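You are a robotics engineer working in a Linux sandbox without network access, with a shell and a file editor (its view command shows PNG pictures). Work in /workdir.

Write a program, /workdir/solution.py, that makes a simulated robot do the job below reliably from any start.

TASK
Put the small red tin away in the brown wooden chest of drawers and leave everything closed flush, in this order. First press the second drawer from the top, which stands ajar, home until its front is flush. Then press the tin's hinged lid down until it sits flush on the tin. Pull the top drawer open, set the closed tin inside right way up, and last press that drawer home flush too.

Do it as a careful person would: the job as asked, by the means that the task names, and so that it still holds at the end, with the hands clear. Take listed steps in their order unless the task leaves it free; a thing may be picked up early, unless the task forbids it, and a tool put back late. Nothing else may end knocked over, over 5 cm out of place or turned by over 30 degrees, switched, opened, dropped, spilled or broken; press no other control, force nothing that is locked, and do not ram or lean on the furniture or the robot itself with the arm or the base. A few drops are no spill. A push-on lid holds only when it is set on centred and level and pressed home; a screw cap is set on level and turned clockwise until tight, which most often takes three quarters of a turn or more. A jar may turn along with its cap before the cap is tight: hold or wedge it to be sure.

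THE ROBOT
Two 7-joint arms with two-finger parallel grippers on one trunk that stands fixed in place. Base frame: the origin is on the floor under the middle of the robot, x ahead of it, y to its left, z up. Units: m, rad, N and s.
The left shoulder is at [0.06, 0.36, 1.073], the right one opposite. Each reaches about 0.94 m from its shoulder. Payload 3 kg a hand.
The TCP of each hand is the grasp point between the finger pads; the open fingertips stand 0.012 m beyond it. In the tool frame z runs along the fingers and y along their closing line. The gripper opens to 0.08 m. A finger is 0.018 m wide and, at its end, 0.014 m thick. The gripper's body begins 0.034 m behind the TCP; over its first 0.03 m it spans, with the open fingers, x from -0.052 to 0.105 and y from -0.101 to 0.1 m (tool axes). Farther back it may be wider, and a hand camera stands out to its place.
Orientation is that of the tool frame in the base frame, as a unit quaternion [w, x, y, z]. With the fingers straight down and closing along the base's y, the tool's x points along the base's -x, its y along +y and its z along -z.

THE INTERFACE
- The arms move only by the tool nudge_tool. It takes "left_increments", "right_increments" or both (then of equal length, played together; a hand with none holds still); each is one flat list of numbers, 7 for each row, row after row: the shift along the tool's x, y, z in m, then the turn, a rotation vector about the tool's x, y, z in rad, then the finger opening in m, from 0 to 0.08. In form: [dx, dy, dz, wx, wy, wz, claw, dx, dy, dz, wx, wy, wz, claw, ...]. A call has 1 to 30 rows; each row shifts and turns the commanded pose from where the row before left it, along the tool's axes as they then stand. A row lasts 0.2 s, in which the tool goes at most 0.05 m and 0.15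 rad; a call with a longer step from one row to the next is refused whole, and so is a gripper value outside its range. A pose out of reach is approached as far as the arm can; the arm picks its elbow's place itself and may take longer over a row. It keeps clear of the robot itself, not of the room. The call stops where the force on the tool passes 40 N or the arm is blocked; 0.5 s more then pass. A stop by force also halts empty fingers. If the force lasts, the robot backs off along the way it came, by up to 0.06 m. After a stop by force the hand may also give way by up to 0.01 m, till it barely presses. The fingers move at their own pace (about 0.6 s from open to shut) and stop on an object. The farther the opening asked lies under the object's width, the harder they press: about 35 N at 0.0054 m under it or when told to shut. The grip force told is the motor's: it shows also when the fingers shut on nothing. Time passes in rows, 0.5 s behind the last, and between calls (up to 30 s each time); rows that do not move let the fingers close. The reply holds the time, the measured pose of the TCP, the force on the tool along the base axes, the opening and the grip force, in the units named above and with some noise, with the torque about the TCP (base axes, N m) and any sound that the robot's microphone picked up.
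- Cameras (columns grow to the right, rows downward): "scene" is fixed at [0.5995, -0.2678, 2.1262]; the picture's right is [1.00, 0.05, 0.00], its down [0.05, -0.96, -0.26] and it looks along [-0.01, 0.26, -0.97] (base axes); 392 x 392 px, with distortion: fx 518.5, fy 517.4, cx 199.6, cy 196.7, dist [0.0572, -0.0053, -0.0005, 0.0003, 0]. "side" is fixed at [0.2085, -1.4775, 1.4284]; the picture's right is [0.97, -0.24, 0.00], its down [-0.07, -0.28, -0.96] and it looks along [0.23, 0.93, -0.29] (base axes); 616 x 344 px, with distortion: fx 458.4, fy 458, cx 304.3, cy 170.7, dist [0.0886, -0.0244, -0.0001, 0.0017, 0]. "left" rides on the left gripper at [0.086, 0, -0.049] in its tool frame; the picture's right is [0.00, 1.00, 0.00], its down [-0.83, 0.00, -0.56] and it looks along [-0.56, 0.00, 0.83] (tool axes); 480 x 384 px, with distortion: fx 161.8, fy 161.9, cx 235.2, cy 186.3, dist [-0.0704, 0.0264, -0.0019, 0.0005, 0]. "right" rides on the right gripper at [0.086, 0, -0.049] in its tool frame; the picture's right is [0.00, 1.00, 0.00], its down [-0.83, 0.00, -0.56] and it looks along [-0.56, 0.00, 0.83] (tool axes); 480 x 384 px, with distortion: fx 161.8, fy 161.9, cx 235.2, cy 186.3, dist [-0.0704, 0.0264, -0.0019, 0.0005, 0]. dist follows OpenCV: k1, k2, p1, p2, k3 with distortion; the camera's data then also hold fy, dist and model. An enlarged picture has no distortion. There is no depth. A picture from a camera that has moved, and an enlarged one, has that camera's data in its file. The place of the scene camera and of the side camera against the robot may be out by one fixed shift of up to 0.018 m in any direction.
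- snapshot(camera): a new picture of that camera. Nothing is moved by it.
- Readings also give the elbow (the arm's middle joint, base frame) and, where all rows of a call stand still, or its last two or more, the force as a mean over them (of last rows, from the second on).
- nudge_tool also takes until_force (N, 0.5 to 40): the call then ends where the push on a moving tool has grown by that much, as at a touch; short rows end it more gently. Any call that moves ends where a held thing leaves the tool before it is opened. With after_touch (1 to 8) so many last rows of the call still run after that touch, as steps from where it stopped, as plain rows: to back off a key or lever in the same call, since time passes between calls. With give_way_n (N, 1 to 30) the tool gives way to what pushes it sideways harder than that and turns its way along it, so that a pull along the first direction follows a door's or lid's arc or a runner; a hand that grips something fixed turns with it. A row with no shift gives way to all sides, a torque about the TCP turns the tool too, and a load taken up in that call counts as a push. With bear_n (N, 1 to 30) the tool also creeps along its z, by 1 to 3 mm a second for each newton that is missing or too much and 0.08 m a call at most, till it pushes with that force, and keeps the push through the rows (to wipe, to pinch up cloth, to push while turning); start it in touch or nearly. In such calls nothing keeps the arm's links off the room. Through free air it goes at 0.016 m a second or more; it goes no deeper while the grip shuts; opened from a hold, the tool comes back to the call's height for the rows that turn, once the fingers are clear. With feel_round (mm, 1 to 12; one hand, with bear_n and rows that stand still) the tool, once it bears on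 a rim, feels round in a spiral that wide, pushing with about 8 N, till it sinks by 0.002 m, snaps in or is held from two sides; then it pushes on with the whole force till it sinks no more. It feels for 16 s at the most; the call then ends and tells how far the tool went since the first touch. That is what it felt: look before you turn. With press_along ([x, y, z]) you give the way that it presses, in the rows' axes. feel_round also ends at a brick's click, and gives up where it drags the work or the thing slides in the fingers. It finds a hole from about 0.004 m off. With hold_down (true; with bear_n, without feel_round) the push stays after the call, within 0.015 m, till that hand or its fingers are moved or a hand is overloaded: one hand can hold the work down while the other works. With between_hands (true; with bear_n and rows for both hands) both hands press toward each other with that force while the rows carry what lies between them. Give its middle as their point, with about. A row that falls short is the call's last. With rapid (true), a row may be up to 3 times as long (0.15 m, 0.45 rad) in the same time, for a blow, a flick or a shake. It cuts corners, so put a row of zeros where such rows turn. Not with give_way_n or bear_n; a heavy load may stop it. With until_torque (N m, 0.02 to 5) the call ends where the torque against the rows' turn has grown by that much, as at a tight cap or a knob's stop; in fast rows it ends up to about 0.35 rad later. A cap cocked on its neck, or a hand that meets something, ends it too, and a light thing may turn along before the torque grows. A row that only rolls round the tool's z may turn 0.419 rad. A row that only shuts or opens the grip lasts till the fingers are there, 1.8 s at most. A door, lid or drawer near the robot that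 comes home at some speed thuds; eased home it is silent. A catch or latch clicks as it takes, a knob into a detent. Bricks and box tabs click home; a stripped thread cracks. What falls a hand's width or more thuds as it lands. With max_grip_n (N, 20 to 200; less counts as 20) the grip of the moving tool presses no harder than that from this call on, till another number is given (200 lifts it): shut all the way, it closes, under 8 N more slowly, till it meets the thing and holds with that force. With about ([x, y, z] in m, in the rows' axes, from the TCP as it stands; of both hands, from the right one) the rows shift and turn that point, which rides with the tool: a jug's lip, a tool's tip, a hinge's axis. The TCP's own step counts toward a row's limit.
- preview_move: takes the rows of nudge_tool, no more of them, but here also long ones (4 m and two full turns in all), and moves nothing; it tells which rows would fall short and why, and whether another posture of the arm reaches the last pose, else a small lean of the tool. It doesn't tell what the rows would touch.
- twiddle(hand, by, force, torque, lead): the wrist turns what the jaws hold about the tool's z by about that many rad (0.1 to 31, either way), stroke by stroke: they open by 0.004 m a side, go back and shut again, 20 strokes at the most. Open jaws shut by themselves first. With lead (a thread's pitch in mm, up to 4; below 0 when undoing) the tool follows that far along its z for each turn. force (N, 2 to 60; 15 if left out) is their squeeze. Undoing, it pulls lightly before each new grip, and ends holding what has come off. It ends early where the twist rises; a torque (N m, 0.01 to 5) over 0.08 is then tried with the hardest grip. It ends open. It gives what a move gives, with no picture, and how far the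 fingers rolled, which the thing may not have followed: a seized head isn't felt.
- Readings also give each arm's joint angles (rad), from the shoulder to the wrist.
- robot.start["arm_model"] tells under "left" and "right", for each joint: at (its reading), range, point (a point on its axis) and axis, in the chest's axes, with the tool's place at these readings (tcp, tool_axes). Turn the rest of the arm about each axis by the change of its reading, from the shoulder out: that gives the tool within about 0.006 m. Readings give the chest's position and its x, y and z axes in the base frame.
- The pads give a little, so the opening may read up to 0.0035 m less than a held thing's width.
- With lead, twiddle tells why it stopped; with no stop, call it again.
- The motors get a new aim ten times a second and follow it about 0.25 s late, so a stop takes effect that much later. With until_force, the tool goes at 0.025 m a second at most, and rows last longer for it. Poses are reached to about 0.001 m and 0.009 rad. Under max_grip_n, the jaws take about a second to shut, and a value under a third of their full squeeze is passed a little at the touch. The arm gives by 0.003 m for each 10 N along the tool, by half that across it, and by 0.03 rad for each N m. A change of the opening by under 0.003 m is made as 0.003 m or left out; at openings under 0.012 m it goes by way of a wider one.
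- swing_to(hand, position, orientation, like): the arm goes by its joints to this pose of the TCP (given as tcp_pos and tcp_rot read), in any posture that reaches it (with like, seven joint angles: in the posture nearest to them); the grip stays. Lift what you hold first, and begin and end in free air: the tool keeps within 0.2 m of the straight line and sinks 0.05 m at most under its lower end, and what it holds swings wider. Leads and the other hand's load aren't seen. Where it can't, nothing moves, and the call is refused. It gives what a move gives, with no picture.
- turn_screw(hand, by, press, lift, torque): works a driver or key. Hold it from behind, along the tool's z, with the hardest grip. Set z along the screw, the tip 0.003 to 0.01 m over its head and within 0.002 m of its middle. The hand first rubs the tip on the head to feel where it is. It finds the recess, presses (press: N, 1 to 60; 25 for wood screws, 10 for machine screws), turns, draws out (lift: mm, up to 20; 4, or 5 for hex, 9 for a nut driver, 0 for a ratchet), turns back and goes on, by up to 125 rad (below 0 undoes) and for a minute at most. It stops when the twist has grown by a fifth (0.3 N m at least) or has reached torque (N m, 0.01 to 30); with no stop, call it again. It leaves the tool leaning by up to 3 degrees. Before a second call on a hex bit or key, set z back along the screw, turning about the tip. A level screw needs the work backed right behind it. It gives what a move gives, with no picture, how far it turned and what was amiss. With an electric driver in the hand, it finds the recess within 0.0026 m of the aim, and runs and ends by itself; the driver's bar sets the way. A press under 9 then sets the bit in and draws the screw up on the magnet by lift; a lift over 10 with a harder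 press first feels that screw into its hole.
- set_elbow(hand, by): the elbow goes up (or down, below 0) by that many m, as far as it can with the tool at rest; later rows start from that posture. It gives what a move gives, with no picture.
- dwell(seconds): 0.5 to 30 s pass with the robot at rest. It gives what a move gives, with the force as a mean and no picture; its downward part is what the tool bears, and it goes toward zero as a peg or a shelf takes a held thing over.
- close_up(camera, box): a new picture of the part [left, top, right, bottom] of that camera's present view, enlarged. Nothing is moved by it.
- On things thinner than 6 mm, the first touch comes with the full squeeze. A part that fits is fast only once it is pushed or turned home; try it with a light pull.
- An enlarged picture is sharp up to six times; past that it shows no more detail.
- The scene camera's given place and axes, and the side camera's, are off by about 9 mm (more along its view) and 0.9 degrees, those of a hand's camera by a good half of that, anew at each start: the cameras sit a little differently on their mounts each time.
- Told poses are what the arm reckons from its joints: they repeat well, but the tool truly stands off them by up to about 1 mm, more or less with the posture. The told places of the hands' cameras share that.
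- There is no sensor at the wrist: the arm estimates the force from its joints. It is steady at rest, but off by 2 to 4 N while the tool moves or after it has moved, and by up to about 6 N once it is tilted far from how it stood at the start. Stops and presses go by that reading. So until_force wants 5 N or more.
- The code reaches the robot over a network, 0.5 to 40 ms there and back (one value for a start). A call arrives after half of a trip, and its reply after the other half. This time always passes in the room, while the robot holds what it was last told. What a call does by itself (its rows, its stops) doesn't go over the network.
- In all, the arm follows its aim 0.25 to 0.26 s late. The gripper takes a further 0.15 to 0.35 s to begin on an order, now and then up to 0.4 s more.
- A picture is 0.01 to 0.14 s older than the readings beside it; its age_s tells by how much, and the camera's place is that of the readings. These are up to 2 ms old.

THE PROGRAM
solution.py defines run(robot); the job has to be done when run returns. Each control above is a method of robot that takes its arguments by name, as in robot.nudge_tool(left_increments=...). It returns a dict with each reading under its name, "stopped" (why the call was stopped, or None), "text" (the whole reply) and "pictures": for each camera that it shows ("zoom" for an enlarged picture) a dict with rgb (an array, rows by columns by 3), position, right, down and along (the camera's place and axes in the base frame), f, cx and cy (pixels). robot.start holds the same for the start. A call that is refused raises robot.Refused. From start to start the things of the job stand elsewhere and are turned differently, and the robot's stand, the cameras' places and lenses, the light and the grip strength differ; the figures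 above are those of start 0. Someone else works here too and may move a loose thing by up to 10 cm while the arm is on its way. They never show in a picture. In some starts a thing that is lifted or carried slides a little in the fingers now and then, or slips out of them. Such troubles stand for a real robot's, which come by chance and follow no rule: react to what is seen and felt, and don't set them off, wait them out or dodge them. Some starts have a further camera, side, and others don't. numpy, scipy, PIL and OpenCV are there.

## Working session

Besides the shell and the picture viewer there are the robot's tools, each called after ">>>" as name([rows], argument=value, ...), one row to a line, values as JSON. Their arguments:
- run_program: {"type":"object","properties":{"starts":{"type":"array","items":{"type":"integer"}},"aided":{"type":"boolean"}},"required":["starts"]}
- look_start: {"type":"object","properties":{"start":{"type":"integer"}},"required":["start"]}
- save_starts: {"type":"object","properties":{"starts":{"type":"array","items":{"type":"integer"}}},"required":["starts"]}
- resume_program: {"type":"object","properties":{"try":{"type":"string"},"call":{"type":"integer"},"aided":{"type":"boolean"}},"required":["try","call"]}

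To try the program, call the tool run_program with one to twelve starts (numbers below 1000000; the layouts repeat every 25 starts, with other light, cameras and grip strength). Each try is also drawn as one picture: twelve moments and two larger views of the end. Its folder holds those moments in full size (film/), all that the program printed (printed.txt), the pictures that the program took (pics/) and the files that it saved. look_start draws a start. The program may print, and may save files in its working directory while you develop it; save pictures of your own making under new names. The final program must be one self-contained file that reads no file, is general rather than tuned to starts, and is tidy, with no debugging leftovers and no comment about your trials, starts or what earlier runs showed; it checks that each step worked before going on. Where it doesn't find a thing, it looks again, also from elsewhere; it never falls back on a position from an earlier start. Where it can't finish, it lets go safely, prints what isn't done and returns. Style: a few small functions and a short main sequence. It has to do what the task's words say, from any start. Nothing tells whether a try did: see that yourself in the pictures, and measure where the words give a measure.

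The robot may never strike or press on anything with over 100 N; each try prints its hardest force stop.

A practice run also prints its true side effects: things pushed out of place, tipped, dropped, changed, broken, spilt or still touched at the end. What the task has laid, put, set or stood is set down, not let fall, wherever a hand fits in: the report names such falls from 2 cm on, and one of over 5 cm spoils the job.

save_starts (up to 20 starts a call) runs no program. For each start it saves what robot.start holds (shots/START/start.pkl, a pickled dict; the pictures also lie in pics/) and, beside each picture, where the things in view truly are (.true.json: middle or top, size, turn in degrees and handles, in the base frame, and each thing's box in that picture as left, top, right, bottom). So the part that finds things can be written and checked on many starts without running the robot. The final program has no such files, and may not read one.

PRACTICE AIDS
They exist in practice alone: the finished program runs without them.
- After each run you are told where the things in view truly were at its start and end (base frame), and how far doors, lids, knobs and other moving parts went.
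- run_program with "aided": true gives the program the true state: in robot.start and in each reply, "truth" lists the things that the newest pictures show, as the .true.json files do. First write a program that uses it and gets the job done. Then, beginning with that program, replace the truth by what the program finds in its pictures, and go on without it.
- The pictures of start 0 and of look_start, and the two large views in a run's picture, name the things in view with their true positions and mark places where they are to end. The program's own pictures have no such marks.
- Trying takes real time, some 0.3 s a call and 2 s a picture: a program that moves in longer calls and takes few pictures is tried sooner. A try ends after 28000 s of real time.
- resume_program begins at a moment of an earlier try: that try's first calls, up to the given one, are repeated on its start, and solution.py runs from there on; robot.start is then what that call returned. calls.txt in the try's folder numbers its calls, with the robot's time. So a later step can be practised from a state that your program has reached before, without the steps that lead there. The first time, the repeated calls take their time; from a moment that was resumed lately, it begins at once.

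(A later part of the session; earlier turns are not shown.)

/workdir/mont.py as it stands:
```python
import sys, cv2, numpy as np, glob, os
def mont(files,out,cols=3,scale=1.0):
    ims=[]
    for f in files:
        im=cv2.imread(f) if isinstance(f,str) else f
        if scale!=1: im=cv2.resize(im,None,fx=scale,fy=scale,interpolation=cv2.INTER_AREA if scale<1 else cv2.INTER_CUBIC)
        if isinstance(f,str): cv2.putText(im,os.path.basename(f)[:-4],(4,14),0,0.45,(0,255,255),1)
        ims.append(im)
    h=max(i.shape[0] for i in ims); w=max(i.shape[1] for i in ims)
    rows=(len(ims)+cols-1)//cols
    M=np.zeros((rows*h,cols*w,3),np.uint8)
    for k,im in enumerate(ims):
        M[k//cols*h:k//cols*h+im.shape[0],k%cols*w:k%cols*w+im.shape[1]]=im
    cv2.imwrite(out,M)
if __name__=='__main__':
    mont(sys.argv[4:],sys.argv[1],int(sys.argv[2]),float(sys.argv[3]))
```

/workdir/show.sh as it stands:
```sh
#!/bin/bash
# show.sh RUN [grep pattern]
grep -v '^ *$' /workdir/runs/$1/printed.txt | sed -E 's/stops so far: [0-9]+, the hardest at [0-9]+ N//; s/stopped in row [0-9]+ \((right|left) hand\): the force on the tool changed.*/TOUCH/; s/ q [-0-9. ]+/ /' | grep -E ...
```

>>> run_program(starts=[20,21,22,23,24,0,1,4], aided=true)

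```text
start 20: the program ran to its end; ended at 195 s after 118 calls; force stops 0; side effects: none; picture: runs/015_start20/film.png
truly, at the start (base frame, m): chest second drawer middle [0.705, -0.11, 0.604], slid to 0.08 (shut 0.0, open 0.308); key tin lid middle [0.859, -0.299, 1.037], turned to 90.0 degrees (shut 0.0, open 100.0); chest top drawer middle [0.785, -0.11, 0.804], slid to 0.0 (shut 0.0, open 0.308); key tin middle [0.86, -0.267, 0.993], turned 179.0 degrees; motocross helmet middle [0.821, 0.396, 1.103], turned -128.0 degrees; door key middle [0.861, -0.254, 0.984], turned 179.0 degrees; door key middle [0.86, -0.28, 0.984], turned 179.0 degrees; letter middle [0.76, 0.03, 0.981], turned 12.0 degrees
truly, at the end (base frame, m): chest second drawer middle [0.785, -0.11, 0.604], slid to 0.0 (shut 0.0, open 0.308); key tin lid middle [0.788, -0.109, 0.782], turned to -0.0 degrees (shut 0.0, open 100.0); chest top drawer middle [0.785, -0.11, 0.804], slid to 0.0 (shut 0.0, open 0.308); key tin middle [0.788, -0.11, 0.767], turned -180.0 degrees
truly, parts that move: chest second drawer slides from 0 (shut) to 308 (open) mm: 80 at the start, -0 to 80 on the way, 0 at the end; key tin lid turns from 0 (shut) to 100 (open) degrees: 90 at the start, -0 to 90 on the way, -0 at the end; chest top drawer slides from 0 (shut) to 308 (open) mm: 0 at the start, 0 to 258.7 on the way, 0 at the end; chest third drawer slides from 0 (shut) to 308 (open) mm: 0 at the start, 0 to 0 on the way, 0 at the end

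start 21: the program ran to its end; ended at 195 s after 119 calls; force stops 0; side effects: none; picture: runs/015_start21/film.png
truly, at the start (base frame, m): chest second drawer middle [0.755, -0.06, 0.604], slid to 0.08 (shut 0.0, open 0.308); key tin lid middle [0.808, -0.233, 1.037], turned to 90.0 degrees (shut 0.0, open 100.0); chest top drawer middle [0.835, -0.06, 0.804], slid to 0.0 (shut 0.0, open 0.308); key tin middle [0.83, -0.256, 0.993], turned 44.0 degrees; motocross helmet middle [0.871, 0.446, 1.103], turned -128.0 degrees; letter middle [0.81, 0.08, 0.981], turned 12.0 degrees
truly, at the end (base frame, m): chest second drawer middle [0.835, -0.06, 0.604], slid to 0.0 (shut 0.0, open 0.308); key tin lid middle [0.835, -0.062, 0.782], turned to -0.0 degrees (shut 0.0, open 100.0); chest top drawer middle [0.835, -0.06, 0.804], slid to 0.0 (shut 0.0, open 0.308); key tin middle [0.835, -0.061, 0.767], turned 0.0 degrees
truly, parts that move: chest second drawer slides from 0 (shut) to 308 (open) mm: 80 at the start, -0 to 80 on the way, 0 at the end; key tin lid turns from 0 (shut) to 100 (open) degrees: 90 at the start, -0 to 90 on the way, -0 at the end; chest top drawer slides from 0 (shut) to 308 (open) mm: 0 at the start, 0 to 255.2 on the way, 0 at the end; chest third drawer slides from 0 (shut) to 308 (open) mm: 0 at the start, 0 to 0 on the way, 0 at the end

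start 22: the program ran to its end; ended at 171 s after 103 calls; force stops 0; side effects: none; picture: runs/015_start22/film.png
truly, at the start (base frame, m): chest second drawer middle [0.755, -0.11, 0.604], slid to 0.08 (shut 0.0, open 0.308); key tin lid middle [0.813, -0.276, 1.037], turned to 90.0 degrees (shut 0.0, open 100.0); chest top drawer middle [0.835, -0.11, 0.804], slid to 0.0 (shut 0.0, open 0.308); key tin middle [0.784, -0.262, 0.993], turned -116.0 degrees; motocross helmet middle [0.871, 0.396, 1.103], turned -128.0 degrees; letter middle [0.81, 0.03, 0.981], turned 12.0 degrees; door key middle [0.773, -0.256, 0.984], turned -116.0 degrees; door key middle [0.796, -0.267, 0.984], turned -116.0 degrees
truly, at the end (base frame, m): chest second drawer middle [0.835, -0.11, 0.604], slid to 0.0 (shut 0.0, open 0.308); key tin lid middle [0.838, -0.108, 0.782], turned to -0.0 degrees (shut 0.0, open 100.0); chest top drawer middle [0.835, -0.11, 0.804], slid to 0.0 (shut 0.0, open 0.308); key tin middle [0.838, -0.109, 0.767], turned 180.0 degrees
truly, parts that move: chest second drawer slides from 0 (shut) to 308 (open) mm: 80 at the start, -0 to 80 on the way, 0 at the end; key tin lid turns from 0 (shut) to 100 (open) degrees: 90 at the start, -0 to 90 on the way, -0 at the end; chest top drawer slides from 0 (shut) to 308 (open) mm: 0 at the start, 0 to 258.4 on the way, 0 at the end; chest third drawer slides from 0 (shut) to 308 (open) mm: 0 at the start, 0 to 0 on the way, 0 at the end

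start 23: the program ran to its end; ended at 174 s after 103 calls; force stops 0; side effects: none; picture: runs/015_start23/film.png
truly, at the start (base frame, m): chest second drawer middle [0.705, -0.01, 0.604], slid to 0.08 (shut 0.0, open 0.308); key tin lid middle [0.825, -0.19, 1.037], turned to 90.0 degrees (shut 0.0, open 100.0); chest top drawer middle [0.785, -0.01, 0.804], slid to 0.0 (shut 0.0, open 0.308); key tin middle [0.795, -0.18, 0.993], turned -108.0 degrees; door key middle [0.783, -0.175, 0.984], turned -108.0 degrees; motocross helmet middle [0.821, 0.496, 1.103], turned -128.0 degrees; door key middle [0.808, -0.184, 0.984], turned -108.0 degrees; letter middle [0.76, 0.13, 0.981], turned 12.0 degrees
truly, at the end (base frame, m): chest second drawer middle [0.785, -0.01, 0.604], slid to 0.0 (shut 0.0, open 0.308); key tin lid middle [0.783, -0.011, 0.782], turned to -0.0 degrees (shut 0.0, open 100.0); chest top drawer middle [0.785, -0.01, 0.804], slid to 0.0 (shut 0.0, open 0.308); key tin middle [0.783, -0.012, 0.767], turned -179.0 degrees
truly, parts that move: chest second drawer slides from 0 (shut) to 308 (open) mm: 80 at the start, -0 to 80 on the way, 0 at the end; key tin lid turns from 0 (shut) to 100 (open) degrees: 90 at the start, -0 to 90 on the way, -0 at the end; chest top drawer slides from 0 (shut) to 308 (open) mm: 0 at the start, 0 to 255 on the way, 0 at the end; chest third drawer slides from 0 (shut) to 308 (open) mm: 0 at the start, 0 to 0 on the way, 0 at the end

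start 24: the program ran to its end; ended at 197 s after 117 calls; force stops 0; side effects: none; picture: runs/015_start24/film.png
truly, at the start (base frame, m): chest second drawer middle [0.805, -0.11, 0.604], slid to 0.08 (shut 0.0, open 0.308); key tin lid middle [0.867, -0.357, 1.037], turned to 90.0 degrees (shut 0.0, open 100.0); chest top drawer middle [0.885, -0.11, 0.804], slid to 0.0 (shut 0.0, open 0.308); key tin middle [0.872, -0.325, 0.993], turned 170.0 degrees; door key middle [0.87, -0.338, 0.984], turned 170.0 degrees; door key middle [0.875, -0.312, 0.984], turned 170.0 degrees
truly, at the end (base frame, m): chest second drawer middle [0.885, -0.11, 0.604], slid to 0.0 (shut 0.0, open 0.308); key tin lid middle [0.892, -0.108, 0.782], turned to -0.0 degrees (shut 0.0, open 100.0); chest top drawer middle [0.885, -0.11, 0.804], slid to 0.0 (shut 0.0, open 0.308); key tin middle [0.892, -0.109, 0.767], turned 180.0 degrees
truly, parts that move: chest second drawer slides from 0 (shut) to 308 (open) mm: 80 at the start, -0 to 80 on the way, 0 at the end; key tin lid turns from 0 (shut) to 100 (open) degrees: 90 at the start, -0 to 90 on the way, -0 at the end; chest top drawer slides from 0 (shut) to 308 (open) mm: 0 at the start, 0 to 260.4 on the way, 0 at the end; chest third drawer slides from 0 (shut) to 308 (open) mm: 0 at the start, 0 to 0 on the way, 0 at the end

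start 0: the program ran to its end; ended at 171 s after 103 calls; force stops 0; side effects: none; picture: runs/015_start0/film.png
truly, at the start (base frame, m): chest second drawer middle [0.705, -0.06, 0.604], slid to 0.08 (shut 0.0, open 0.308); key tin lid middle [0.757, -0.285, 1.037], turned to 90.0 degrees (shut 0.0, open 100.0); chest top drawer middle [0.785, -0.06, 0.804], slid to 0.0 (shut 0.0, open 0.308); key tin middle [0.751, -0.254, 0.993], turned -170.0 degrees; motocross helmet middle [0.821, 0.446, 1.103], turned -128.0 degrees; letter middle [0.76, 0.08, 0.981], turned 12.0 degrees; door key middle [0.749, -0.241, 0.984], turned -170.0 degrees; door key middle [0.754, -0.267, 0.984], turned -170.0 degrees
truly, at the end (base frame, m): chest second drawer middle [0.785, -0.06, 0.604], slid to 0.0 (shut 0.0, open 0.308); key tin lid middle [0.788, -0.058, 0.782], turned to -0.0 degrees (shut 0.0, open 100.0); chest top drawer middle [0.785, -0.06, 0.804], slid to 0.0 (shut 0.0, open 0.308); key tin middle [0.788, -0.059, 0.767], turned 180.0 degrees
truly, parts that move: chest second drawer slides from 0 (shut) to 308 (open) mm: 80 at the start, -0 to 80 on the way, 0 at the end; key tin lid turns from 0 (shut) to 100 (open) degrees: 90 at the start, -0 to 90 on the way, -0 at the end; chest top drawer slides from 0 (shut) to 308 (open) mm: 0 at the start, 0 to 257.9 on the way, 0 at the end; chest third drawer slides from 0 (shut) to 308 (open) mm: 0 at the start, 0 to 0 on the way, 0 at the end

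start 1: the program ran to its end; ended at 182 s after 107 calls; force stops 0; side effects: none; picture: runs/015_start1/film.png
truly, at the start (base frame, m): chest second drawer middle [0.705, -0.06, 0.604], slid to 0.08 (shut 0.0, open 0.308); key tin lid middle [0.759, -0.139, 1.037], turned to 90.0 degrees (shut 0.0, open 100.0); chest top drawer middle [0.785, -0.06, 0.804], slid to 0.0 (shut 0.0, open 0.308); key tin middle [0.727, -0.144, 0.993], turned -82.0 degrees; door key middle [0.714, -0.145, 0.984], turned -82.0 degrees; door key middle [0.74, -0.142, 0.984], turned -82.0 degrees; motocross helmet middle [0.821, 0.446, 1.103], turned -128.0 degrees; letter middle [0.76, 0.08, 0.981], turned 12.0 degrees
truly, at the end (base frame, m): chest second drawer middle [0.785, -0.06, 0.604], slid to 0.0 (shut 0.0, open 0.308); key tin lid middle [0.782, -0.063, 0.782], turned to -0.0 degrees (shut 0.0, open 100.0); chest top drawer middle [0.785, -0.06, 0.804], slid to 0.0 (shut 0.0, open 0.308); key tin middle [0.782, -0.062, 0.767], turned 1.0 degrees
truly, parts that move: chest second drawer slides from 0 (shut) to 308 (open) mm: 80 at the start, -0 to 80 on the way, 0 at the end; key tin lid turns from 0 (shut) to 100 (open) degrees: 90 at the start, -0 to 90 on the way, -0 at the end; chest top drawer slides from 0 (shut) to 308 (open) mm: 0 at the start, 0 to 254.8 on the way, 0 at the end; chest third drawer slides from 0 (shut) to 308 (open) mm: 0 at the start, 0 to 0 on the way, 0 at the end

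start 4: the program ran to its end; ended at 181 s after 105 calls; force stops 0; side effects: none; picture: runs/015_start4/film.png
truly, at the start (base frame, m): chest second drawer middle [0.655, -0.16, 0.604], slid to 0.08 (shut 0.0, open 0.308); key tin lid middle [0.64, -0.378, 1.037], turned to 90.0 degrees (shut 0.0, open 100.0); chest top drawer middle [0.735, -0.16, 0.804], slid to 0.0 (shut 0.0, open 0.308); key tin middle [0.672, -0.374, 0.993], turned 97.0 degrees; door key middle [0.659, -0.376, 0.984], turned 97.0 degrees; door key middle [0.685, -0.373, 0.984], turned 97.0 degrees; motocross helmet middle [0.771, 0.346, 1.103], turned -128.0 degrees; letter middle [0.71, -0.02, 0.981], turned 12.0 degrees
truly, at the end (base frame, m): chest second drawer middle [0.735, -0.16, 0.604], slid to 0.0 (shut 0.0, open 0.308); key tin lid middle [0.743, -0.156, 0.782], turned to -0.0 degrees (shut 0.0, open 100.0); chest top drawer middle [0.735, -0.16, 0.804], slid to 0.0 (shut 0.0, open 0.308); key tin middle [0.743, -0.157, 0.767], turned -179.0 degrees
truly, parts that move: chest second drawer slides from 0 (shut) to 308 (open) mm: 80 at the start, -0 to 80 on the way, 0 at the end; key tin lid turns from 0 (shut) to 100 (open) degrees: 90 at the start, -0 to 90 on the way, -0 at the end; chest top drawer slides from 0 (shut) to 308 (open) mm: 0 at the start, 0 to 259.4 on the way, 0 at the end; chest third drawer slides from 0 (shut) to 308 (open) mm: 0 at the start, 0 to 0 on the way, 0 at the end
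```

```bash
cd /workdir && python3 summ.py 015 && ./show.sh 015_start20 . 170
```

```text
015_start0 d2 0 pull 21 d1 0 lid 0 clicks 1 looks 4 z [np.float64(0.77)]
015_start1 d2 0 pull 22 d1 0 lid 8 clicks 1 looks 4 z [np.float64(0.769)]
015_start20 d2 0 pull 21 d1 0 lid 13 clicks 1 looks 5 z [np.float64(0.769)]
015_start21 d2 0 pull 22 d1 0 lid 13 clicks 1 looks 5 z [np.float64(0.77)]
015_start22 d2 0 pull 21 d1 0 lid 0 clicks 1 looks 4 z [np.float64(0.77)]
015_start23 d2 0 pull 20 d1 0 lid 0 clicks 1 looks 4 z [np.float64(0.77)]
015_start24 d2 0 pull 20 d1 0 lid 0 clicks 1 looks 5 z [np.float64(0.77)]
015_start4 d2 0 pull 26 d1 0 lid 7 clicks 1 looks 4 z [np.float64(0.769)]
#1 t1.8 move l p [0.339 0.36  1.323] F [0.3, 0.7, -0.5] o 0.0802 TIN ((0.86, -0.267, 0.993), 179.0, 0, 90.0)
#2 t3.3 calibrate/move r p [ 0.419 -0.179  1.319] F [1.6, 2.6, 1.6] o 0.0802 
#4 t4.2 find_chest/move r p [ 0.421 -0.18   1.321] F [0.3, 1.8, 2.4] o 0.0802 
#6 t6.4 find_chest/move r p [ 0.3  -0.45  1.3 ] F [1.1, 1.5, 0.5] o 0.0802 
FIT find_chest [ 0.641 -0.118  0.004  0.077] Q0.69 err [-0.    -0.008  0.004 -0.003]
#8 t10.6 face_front/grip r p [ 0.3  -0.45  1.3 ] F [1.0, 1.5, 0.9] o 0.0 
#9 t13.1 face_front/swing_before/swing r p [ 0.504 -0.15   1.17 ] F [1.9, 0.9, -0.4] o 0.0 
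#10 t15.4 face_front/swing_before/move r p [ 0.502 -0.149  0.83 ] F [1.9, 0.7, 1.3] o 0.0 
#11 t16.3 gauge_front/move r p [ 0.582 -0.15   0.83 ] F [1.1, 1.0, -0.7] o 0.0 
#12 t19.5 gauge_front/touch_front/feel r p [ 0.626 -0.15   0.83 ] F [0.5, 1.9, 0.2] o 0.0 TOUCH
#13 t20.9 gauge_front/move r p [ 0.503 -0.15   0.83 ] F [2.4, 3.5, 0.4] o 0.0 
#14 t22.5 press_drawer/move r p [ 0.502 -0.15   0.659] F [0.4, 1.8, -0.1] o 0.0 
#15 t25.8 press_drawer/touch_front/feel r p [ 0.546 -0.15   0.659] F [2.0, 1.1, 1.1] o 0.0 TOUCH
#16 t27.1 press_drawer r p [ 0.565 -0.149  0.659] F [-12.2, 0.2, 3.0] o 0.0 
#17 t28.4 press_drawer r p [ 0.59  -0.149  0.659] F [-12.4, 0.3, 0.7] o 0.0 
#18 t29.8 press_drawer r p [ 0.615 -0.149  0.659] F [-12.6, 0.8, 0.1] o 0.0 
#19 t31.1 press_drawer r p [ 0.62  -0.149  0.659] F [-13.8, 1.4, 0.6] o 0.0 
#20 t32.2 press_drawer r p [ 0.622 -0.149  0.659] F [-10.3, 0.3, 2.6] o 0.0 
#21 t33.4 press_drawer r p [ 0.624 -0.149  0.659] F [-12.3, 0.9, 3.5] o 0.0 
#22 t34.5 press_drawer r p [ 0.625 -0.149  0.659] F [-12.7, 1.0, -1.3] o 0.0 
#23 t35.6 press_drawer r p [ 0.626 -0.149  0.659] F [-13.5, 1.0, -1.1] o 0.0 
#24 t36.8 press_drawer r p [ 0.626 -0.149  0.659] F [-18.8, 0.1, 0.8] o 0.0 
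#25 t37.9 press_drawer/move r p [ 0.536 -0.151  0.66 ] F [1.8, 1.2, 1.2] o 0.0 
#26 t38.6 press_drawer/move r p [ 0.526 -0.149  0.659] F [3.0, 1.7, 0.2] o 0.0 
#27 t41.8 swing/move r p [ 0.525 -0.15   1.171] F [-0.5, 3.0, 0.5] o 0.0 
#28 t44.6 swing r p [ 0.5   -0.25   1.224] F [-0.8, 1.1, -0.2] o 0.0 
#29 t46.1 search_tin/grip r p [ 0.5   -0.25   1.224] F [-0.7, 1.1, -0.2] o 0.0798 
#30 t47.3 search_tin/move r p [ 0.561 -0.318  1.219] F [1.6, 1.7, 0.1] o 0.0798 
FIT search_tin/tin_in [ 0.865 -0.265  3.1    1.575] Q0.88 err [ 0.005  0.002 -0.025  0.004]
#32 t51.0 close_tin/hover/move r p [ 0.866 -0.265  1.113] F [1.6, 2.4, 0.5] o 0.0798 
#33 t51.7 close_tin/hover/move r p [ 0.865 -0.265  1.11 ] F [-0.1, 0.9, 0.8] o 0.0798 
FIT close_tin/hover/tin_in [ 0.861 -0.266  3.124  1.58 ] Q0.96 err [0.001 0.001 0.    0.009]
#35 t54.9 close_tin/grip r p [ 0.865 -0.265  1.11 ] F [0.0, 0.9, 0.8] o 0.0 
#36 t55.9 close_tin/fold_lid/move r p [ 0.857 -0.329  1.101] F [0.0, 2.8, 0.4] o 0.0 
#37 t57.8 close_tin/fold_lid/feel r p [ 0.857 -0.329  1.073] F [1.3, 0.7, 1.0] o 0.0 
#38 t63.6 close_tin/fold_lid r p [ 0.859 -0.259  1.027] F [2.4, 3.1, 2.4] o 0.0 TIN ((0.861, -0.261, 0.993), 178.0, 0, 4.2)
#39 t64.3 close_tin/fold_lid r p [ 0.859 -0.259  1.057] F [1.8, 1.7, -1.5] o 0.0 
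#40 t65.2 close_tin/hover/move r p [ 0.86  -0.267  1.11 ] F [0.6, 2.3, 0.4] o 0.0 
FIT close_tin/hover/tin_in [ 0.862 -0.26   3.114  0.065] Q0.98 err [ 0.001  0.001  0.008 -0.009]
#42 t67.7 close_tin/press_lid/move r p [ 0.86  -0.249  1.052] F [-0.6, 1.1, -1.5] o 0.0 
#43 t70.1 close_tin/press_lid/feel r p [ 0.86  -0.249  1.026] F [2.0, 1.1, 2.1] o 0.0 TOUCH
#44 t71.3 close_tin/press_lid r p [ 0.86  -0.249  1.026] F [2.0, 1.2, 4.7] o 0.0 TIN ((0.861, -0.261, 0.993), 178.0, 0, 3.0)
#45 t72.4 close_tin/press_lid r p [ 0.86  -0.249  1.026] F [1.6, 1.1, 7.3] o 0.0 TIN ((0.861, -0.261, 0.993), 178.0, 0, 2.7)
#46 t73.5 close_tin/press_lid r p [ 0.86  -0.249  1.026] F [1.3, 1.0, 10.0] o 0.0 TIN ((0.861, -0.261, 0.993), 178.0, 0, 2.4)
#47 t74.7 close_tin/press_lid r p [ 0.86  -0.248  1.026] F [0.8, 0.8, 12.7] o 0.0 TIN ((0.861, -0.26, 0.993), 178.0, 0, 2.2)
#48 t75.8 close_tin/press_lid r p [ 0.86  -0.249  1.024] F [-3.4, -0.1, 11.9] o 0.0 heard: click TIN ((0.861, -0.26, 0.993), 178.0, 0, -0.0)
#49 t76.5 close_tin/press_lid/move r p [ 0.86  -0.249  1.044] F [0.7, 4.2, 0.6] o 0.0 TIN ((0.861, -0.261, 0.993), 178.0, 0, -0.0)
#50 t77.3 close_tin/press_lid/move r p [ 0.859 -0.249  1.053] F [-0.1, 2.4, 0.9] o 0.0 
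#51 t78.2 close_tin/hover/move r p [ 0.863 -0.261  1.11 ] F [2.7, 1.5, 1.5] o 0.0 
FIT close_tin/hover/tin_in [ 0.862 -0.26   3.114 -0.023] Q0.97 err [ 0.001  0.001  0.007 -0.023]
#53 t81.1 open_drawer/grip r p [ 0.862 -0.26   1.11 ] F [1.1, 1.8, 1.3] o 0.0794 
#54 t83.2 open_drawer/swing_before/swing/move r p [ 0.735 -0.275  1.169] F [1.5, 1.7, 0.8] o 0.0794 
#55 t86.0 open_drawer/swing_before/swing r p [ 0.524 -0.549  1.17 ] F [1.6, 1.0, -0.9] o 0.0794 
#56 t89.1 open_drawer/swing_before/move r p [ 0.524 -0.548  0.829] F [1.4, -0.4, 0.3] o 0.0794 
#57 t89.8 open_drawer/find_knob/move r p [ 0.544 -0.548  0.831] F [-0.1, 0.1, 0.9] o 0.0794 
FIT knob [ 0.614 -0.539  0.83 ] err [0.001 0.001 0.   ]
#59 t90.9 open_drawer/move r p [ 0.597 -0.552  0.83 ] F [0.4, 1.0, 0.4] o 0.0794 
#60 t93.4 open_drawer/touch_front/feel r p [ 0.626 -0.551  0.829] F [-2.4, 1.4, -0.1] o 0.0794 TOUCH
#61 t94.1 open_drawer/move r p [ 0.626 -0.553  0.83 ] F [2.3, 0.8, -0.5] o 0.0794 
#62 t96.1 open_drawer/grip r p [ 0.626 -0.555  0.83 ] F [5.1, -5.1, 0.1] o 0.0125 
#63 t102.6 open_drawer r p [ 0.392 -0.555  0.83 ] F [20.9, -12.0, -2.0] o 0.0125 
#64 t103.7 open_drawer r p [ 0.367 -0.555  0.83 ] F [20.5, -12.1, -1.4] o 0.0125 
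#65 t105.9 open_drawer/grip r p [ 0.367 -0.555  0.83 ] F [1.3, 0.7, 0.0] o 0.0802 
#66 t106.6 open_drawer/move r p [ 0.346 -0.549  0.832] F [1.8, 0.9, -1.3] o 0.0802 
#67 t107.4 open_drawer/move r p [ 0.35  -0.553  0.829] F [0.4, 1.0, 1.5] o 0.0802 
#68 t109.2 open_drawer/touch_front/feel r p [ 0.367 -0.553  0.829] F [-0.1, 0.9, -1.4] o 0.0802 TOUCH
#69 t110.1 open_drawer/move r p [ 0.328 -0.553  0.829] F [2.0, 1.5, -0.8] o 0.0802 
#70 t112.5 put_away/swing/move r p [ 0.329 -0.553  1.171] F [-0.4, 0.3, -1.1] o 0.0802 
#71 t115.4 put_away/swing r p [ 0.5   -0.251  1.223] F [2.1, 3.2, 0.0] o 0.0802 
#72 t118.7 put_away/take_tin/hover/move r p [ 0.862 -0.26   1.111] F [-0.2, 1.6, 0.4] o 0.0802 
FIT put_away/take_tin/hover/tin_in [ 0.862 -0.26   3.111 -0.16 ] Q0.97 err [ 0.001  0.001  0.005 -0.16 ]
#74 t123.2 put_away/take_tin/draw_nearer/grip r p [ 0.862 -0.26   1.109] F [1.1, 1.3, 1.5] o 0.0 
#75 t124.3 put_away/take_tin/draw_nearer/move r p [ 0.862 -0.26   1.042] F [1.9, 3.4, 0.4] o 0.0 
#76 t126.3 put_away/take_tin/draw_nearer/feel r p [ 0.862 -0.26   1.024] F [1.6, 1.9, 1.0] o 0.0 TOUCH
#77 t129.3 put_away/take_tin/draw_nearer r p [ 0.8   -0.267  1.024] F [4.0, 1.2, 6.5] o 0.0 TIN ((0.798, -0.268, 0.993), 178.0, 0, -0.0)
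#78 t130.0 put_away/take_tin/draw_nearer/move r p [ 0.799 -0.268  1.049] F [0.9, 1.3, 0.2] o 0.0 
#79 t130.8 put_away/take_tin/draw_nearer/move r p [ 0.8   -0.268  1.055] F [1.2, 2.5, 1.5] o 0.0 
#80 t132.5 put_away/take_tin/grip r p [ 0.799 -0.267  1.055] F [0.3, 2.4, 2.6] o 0.0802 
#81 t133.6 put_away/take_tin/hover/move r p [ 0.799 -0.268  1.11 ] F [0.2, 2.6, 1.1] o 0.0802 
FIT put_away/take_tin/hover/tin_in [ 0.798 -0.267  3.107 -0.178] Q0.97 err [ 0.     0.001  0.    -0.178]
#83 t135.8 put_away/take_tin/move r p [ 0.798 -0.264  1.036] F [0.2, 2.5, 1.7] o 0.0802 
#84 t138.6 put_away/take_tin/feel r p [ 0.799 -0.264  0.995] F [-0.6, 2.0, 1.0] o 0.0802 
#85 t140.4 put_away/take_tin/grip r p [ 0.799 -0.264  0.995] F [0.4, 2.4, 1.3] o 0.0597 TIN ((0.798, -0.264, 0.993), 178.0, 0, -0.0)
#86 t141.4 put_away/set_down r p [ 0.798 -0.264  1.015] F [0.5, 1.0, -0.7] o 0.0597 TIN ((0.798, -0.264, 1.013), 178.0, 0, -0.0)
#87 t144.5 put_away/set_down r p [ 0.531 -0.109  1.014] F [-0.4, 2.1, -1.3] o 0.0597 TIN ((0.53, -0.109, 1.012), -180.0, 1, -0.0)
#88 t146.9 put_away/set_down r p [ 0.532 -0.108  0.811] F [-0.6, 0.7, 0.8] o 0.0597 TIN ((0.531, -0.108, 0.809), -180.0, 1, -0.0)
#89 t150.0 put_away/set_down/feel r p [ 0.531 -0.109  0.769] F [0.1, 1.3, 0.5] o 0.0597 TOUCH
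#90 t151.3 put_away/set_down/grip r p [ 0.531 -0.109  0.769] F [-0.3, 1.1, 1.1] o 0.0798 TIN ((0.53, -0.11, 0.767), -180.0, 0, -0.0)
#91 t152.1 put_away/set_down r p [ 0.53  -0.106  0.769] F [0.7, 2.6, 2.5] o 0.0798 
#92 t154.2 put_away/set_down/move r p [ 0.529 -0.105  1.04 ] F [1.2, 2.0, 0.8] o 0.0798 
FIT put_away/tin_in [ 0.533 -0.107  3.172 -0.079] Q0.77 err [ 0.003  0.003  0.03  -0.079]
FIT put_away/tin_in [ 0.899  0.407 -0.302  2.728] Q0.12 err [0.369 0.517 2.84  2.728]
#94 t158.9 face_front/grip r p [ 0.529 -0.105  1.04 ] F [1.2, 1.8, 0.9] o 0.0 
#95 t160.3 face_front/swing_before/swing/move r p [ 0.529 -0.105  1.17 ] F [1.3, 2.0, 0.5] o 0.0 
#96 t162.6 face_front/swing_before/swing r p [ 0.321 -0.151  1.17 ] F [-0.6, 1.2, 0.8] o 0.0 
#97 t165.1 face_front/swing_before/move r p [ 0.321 -0.15   0.829] F [0.7, 2.0, -0.1] o 0.0 
#98 t165.8 press_drawer/move r p [ 0.32  -0.15   0.831] F [1.7, 1.2, 1.9] o 0.0 
#99 t169.1 press_drawer/touch_front/feel r p [ 0.367 -0.149  0.831] F [0.5, 2.1, 0.2] o 0.0 TOUCH
#100 t170.4 press_drawer r p [ 0.385 -0.149  0.831] F [-16.6, -0.2, 2.1] o 0.0 TIN ((0.548, -0.11, 0.767), -180.0, 0, -0.0)
#101 t171.8 press_drawer r p [ 0.41  -0.149  0.831] F [-17.1, 0.7, 4.2] o 0.0 TIN ((0.573, -0.11, 0.767), -180.0, 0, -0.0)
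#102 t173.1 press_drawer r p [ 0.435 -0.149  0.831] F [-17.4, -2.4, 4.8] o 0.0 TIN ((0.598, -0.11, 0.767), -180.0, 0, -0.0)
#103 t174.4 press_drawer r p [ 0.461 -0.149  0.831] F [-15.0, 0.9, 2.5] o 0.0 TIN ((0.623, -0.11, 0.767), -180.0, 0, -0.0)
#104 t175.8 press_drawer r p [ 0.485 -0.149  0.831] F [-18.0, -2.0, 1.6] o 0.0 TIN ((0.647, -0.11, 0.767), -180.0, 0, -0.0)
#105 t177.1 press_drawer r p [ 0.511 -0.149  0.831] F [-17.7, -2.7, 4.6] o 0.0 TIN ((0.673, -0.11, 0.767), -180.0, 0, -0.0)
#106 t178.4 press_drawer r p [ 0.536 -0.149  0.831] F [-17.4, -2.2, 1.6] o 0.0 TIN ((0.698, -0.11, 0.767), -180.0, 0, -0.0)
#107 t179.8 press_drawer r p [ 0.56  -0.149  0.831] F [-17.7, 0.4, 4.5] o 0.0 TIN ((0.723, -0.11, 0.767), -180.0, 0, -0.0)
#108 t181.1 press_drawer r p [ 0.586 -0.149  0.831] F [-17.3, 0.1, 2.0] o 0.0 TIN ((0.748, -0.11, 0.767), -180.0, 0, -0.0)
#109 t182.4 press_drawer r p [ 0.61  -0.149  0.831] F [-17.3, -0.2, 1.7] o 0.0 TIN ((0.773, -0.11, 0.767), -180.0, 0, -0.0)
#110 t183.8 press_drawer r p [ 0.62  -0.149  0.831] F [-17.8, -1.2, 2.2] o 0.0 TIN ((0.782, -0.11, 0.767), -180.0, 0, -0.0)
#111 t184.9 press_drawer r p [ 0.622 -0.149  0.831] F [-18.3, -0.8, 2.0] o 0.0 TIN ((0.785, -0.11, 0.767), -180.0, 0, -0.0)
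#112 t186.0 press_drawer r p [ 0.623 -0.149  0.831] F [-19.5, 0.1, 2.3] o 0.0 TIN ((0.786, -0.11, 0.767), -180.0, 0, -0.0)
#113 t187.2 press_drawer r p [ 0.626 -0.149  0.831] F [-17.9, -1.6, 2.3] o 0.0 TIN ((0.788, -0.11, 0.767), -180.0, 0, -0.0)
#114 t188.3 press_drawer r p [ 0.626 -0.149  0.831] F [-22.3, -1.3, 3.7] o 0.0 
#115 t189.6 press_drawer/move r p [ 0.535 -0.152  0.831] F [-1.0, 1.6, -0.7] o 0.0 
#116 t190.3 press_drawer/move r p [ 0.526 -0.15   0.831] F [3.3, 0.1, -0.9] o 0.0 
#117 t192.7 swing/move r p [ 0.525 -0.15   1.171] F [1.4, 1.6, -0.4] o 0.0 
#118 t195.4 swing r p [ 0.34  -0.36   1.323] F [0.3, 3.2, 2.0] o 0.0 
```

View /workdir/runs/015_start24/film.png

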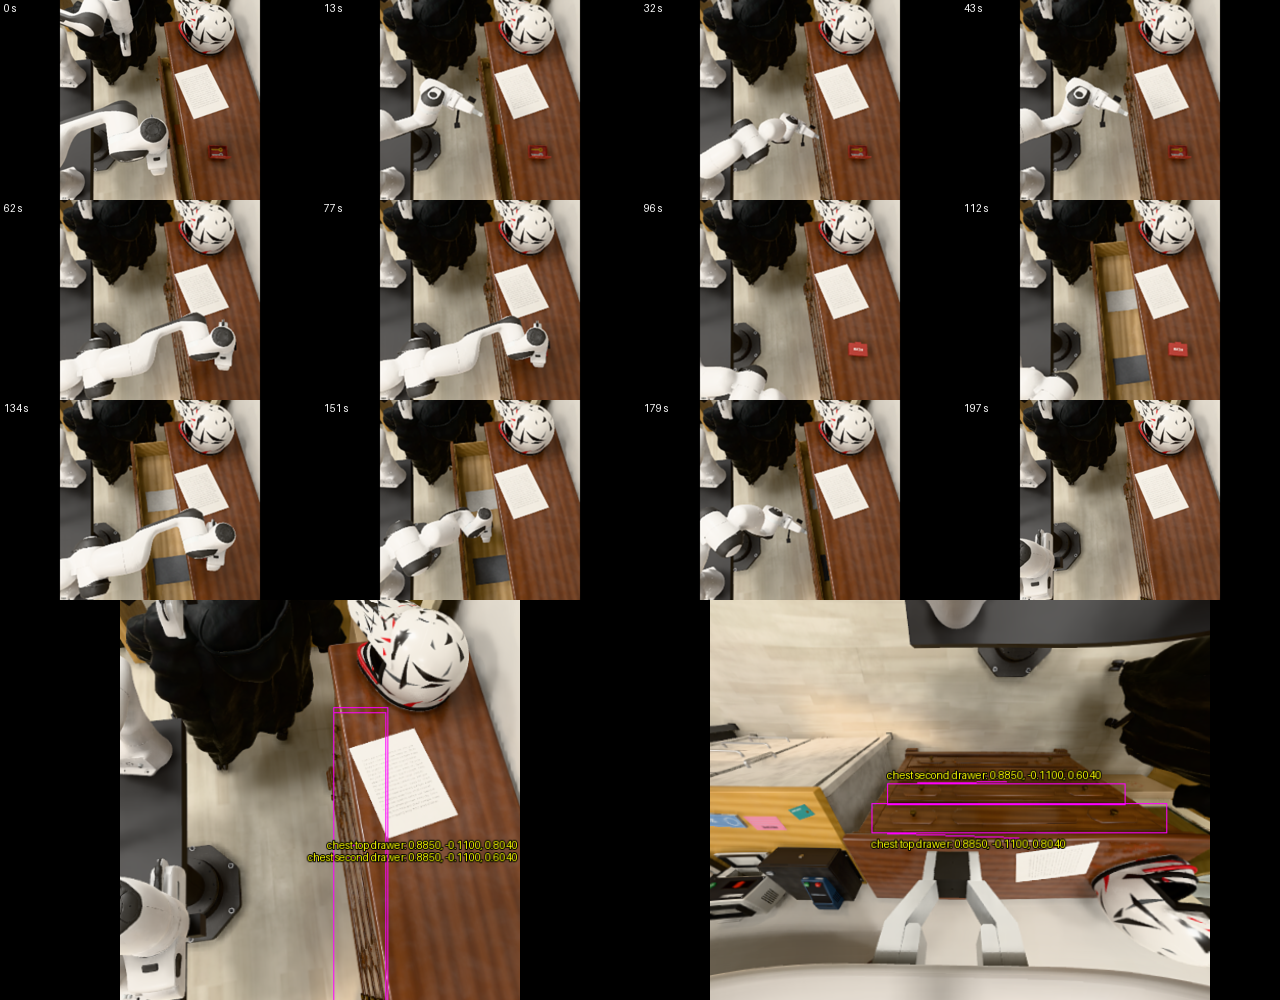

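```bash
cd /workdir && for d in runs/015_*; do echo -n "$d "; grep 'FIT put_away/tin_in' $d/printed.txt | head -1; done; cat off.py; cat t_tin.py
```

```text
runs/015_start0 FIT put_away/tin_in [ 0.534 -0.057  3.164 -0.214] Q0.74 err [ 0.004  0.002  0.023 -0.214]
runs/015_start1 FIT put_away/tin_in [ 0.534 -0.065  0.011 -0.128] Q0.72 err [ 0.006 -0.003 -0.006 -0.128]
runs/015_start20 FIT put_away/tin_in [ 0.533 -0.107  3.172 -0.079] Q0.77 err [ 0.003  0.003  0.03  -0.079]
runs/015_start21 FIT put_away/tin_in [ 0.582 -0.061 -0.003 -0.105] Q0.73 err [ 0.002 -0.    -0.003 -0.105]
runs/015_start22 FIT put_away/tin_in [ 0.585 -0.107  3.154 -0.232] Q0.79 err [ 0.006  0.002  0.012 -0.232]
runs/015_start23 FIT put_away/tin_in [ 0.531 -0.011  3.196 -0.082] Q0.73 err [ 0.003  0.001  0.037 -0.082]
runs/015_start24 FIT put_away/tin_in [ 0.634 -0.106  3.148 -0.221] Q0.77 err [ 0.003  0.003  0.006 -0.221]
runs/015_start4 FIT put_away/tin_in [ 0.485 -0.156  3.157 -0.231] Q0.77 err [ 0.001  0.001 -0.002 -0.231]
import sys,time,pickle,glob; sys.path.insert(0,'/workdir')
from mont import mont
import os
for _f in sorted(glob.glob('/workdir/src/*.py')): exec(open(_f).read())
np.set_printoptions(precision=3,suppress=True,linewidth=170)
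def quat(q): return Rotation.from_quat([*q[1:],q[0]]).as_matrix()
def draw(v,parts,m=None,col=(0,255,0),im=None,zoom=1):
    if im is None:
        im=np.clip(v.rgb[...,::-1]*170,0,255).astype(np.uint8).copy()
        if m is not None: im=np.repeat((m[...,None]*127+127).astype(np.uint8),3,2).copy()
        if zoom!=1: im=cv2.resize(im,None,fx=zoom,fy=zoom,interpolation=cv2.INTER_CUBIC)
    for p,_ in parts: cv2.polylines(im,[cv2.convexHull(np.round(((v.project(p)+.5)*zoom-.5)*16).astype(np.int32))],True,col,1,cv2.LINE_AA,4)
    return im
def crop(im,c,r):
    c=np.round(c).astype(int); im=cv2.copyMakeBorder(im,r,r,r,r,0); c=np.clip(c,0,[im.shape[1]-2*r,im.shape[0]-2*r]); return im[c[1]:c[1]+2*r,c[0]:c[0]+2*r]
def log(run): return pickle.load(open(f'/workdir/runs/{run}/log.pkl','rb'))
def view(l):
    side=[k for k in l['reply']['pictures']][0]
    o=l['offsets'].get(side); o=np.zeros(3) if o is None else toolrot(l['reply']['pictures'][side])@o
    return View(l['reply']['pictures'][side],o)
def tin_truth(l):
    t=l['truth']['key tin']; return np.array([*t['centre'][:2],np.radians(t['yaw']),np.radians(l['truth']['key tin lid']['now'])]), t['foot_top_z'][0]
def toolrot(p):
    C=np.array([[0,1,0],[-0.829,0,-0.559],[-0.559,0,0.829]]); return np.array([p['right'],p['down'],p['along']]).T@C
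from off import *
runs=sys.argv[1:]
E=[]
for r in sorted(sum([glob.glob('runs/'+p+'*/log.pkl') for p in runs],[])):
    r=r.split('/')[1]
    for l in log(r):
        if l['who'].split('/')[-2] in('hover','search_tin','put_away') and 'key tin' in l['truth']:
            v=view(l); st,z=tin_truth(l); d=l['truth']['chest top drawer']; ch=Frame(d['centre'][0]-0.144+d['now'],d['centre'][1],0,0)
            t=time.time(); got=tin_in(v,ch); t=time.time()-t
            if not got: print(r,l['n'],l['who'],'NONE'); continue
            f,lid=got,got.lid; (st[3]<0.2 and not f.lettered or abs(f.origin[2]-z)>0.02) and print(r,l['n'],'LABEL/LEVEL'); e=np.array([*f.origin[:2],f.yaw,lid])-st; e[2]=(e[2]+np.pi)%(2*np.pi)-np.pi; E.append(e)
            if np.hypot(*e[:2])>0.004 or abs(e[2])>0.04 or abs(e[3])>0.12: print(r,l['n'],l['who'],'lid %.2f'%st[3],e,'%.1fs'%t)
E=np.array(E); print(len(E),E.mean(0),E.std(0),t)
```

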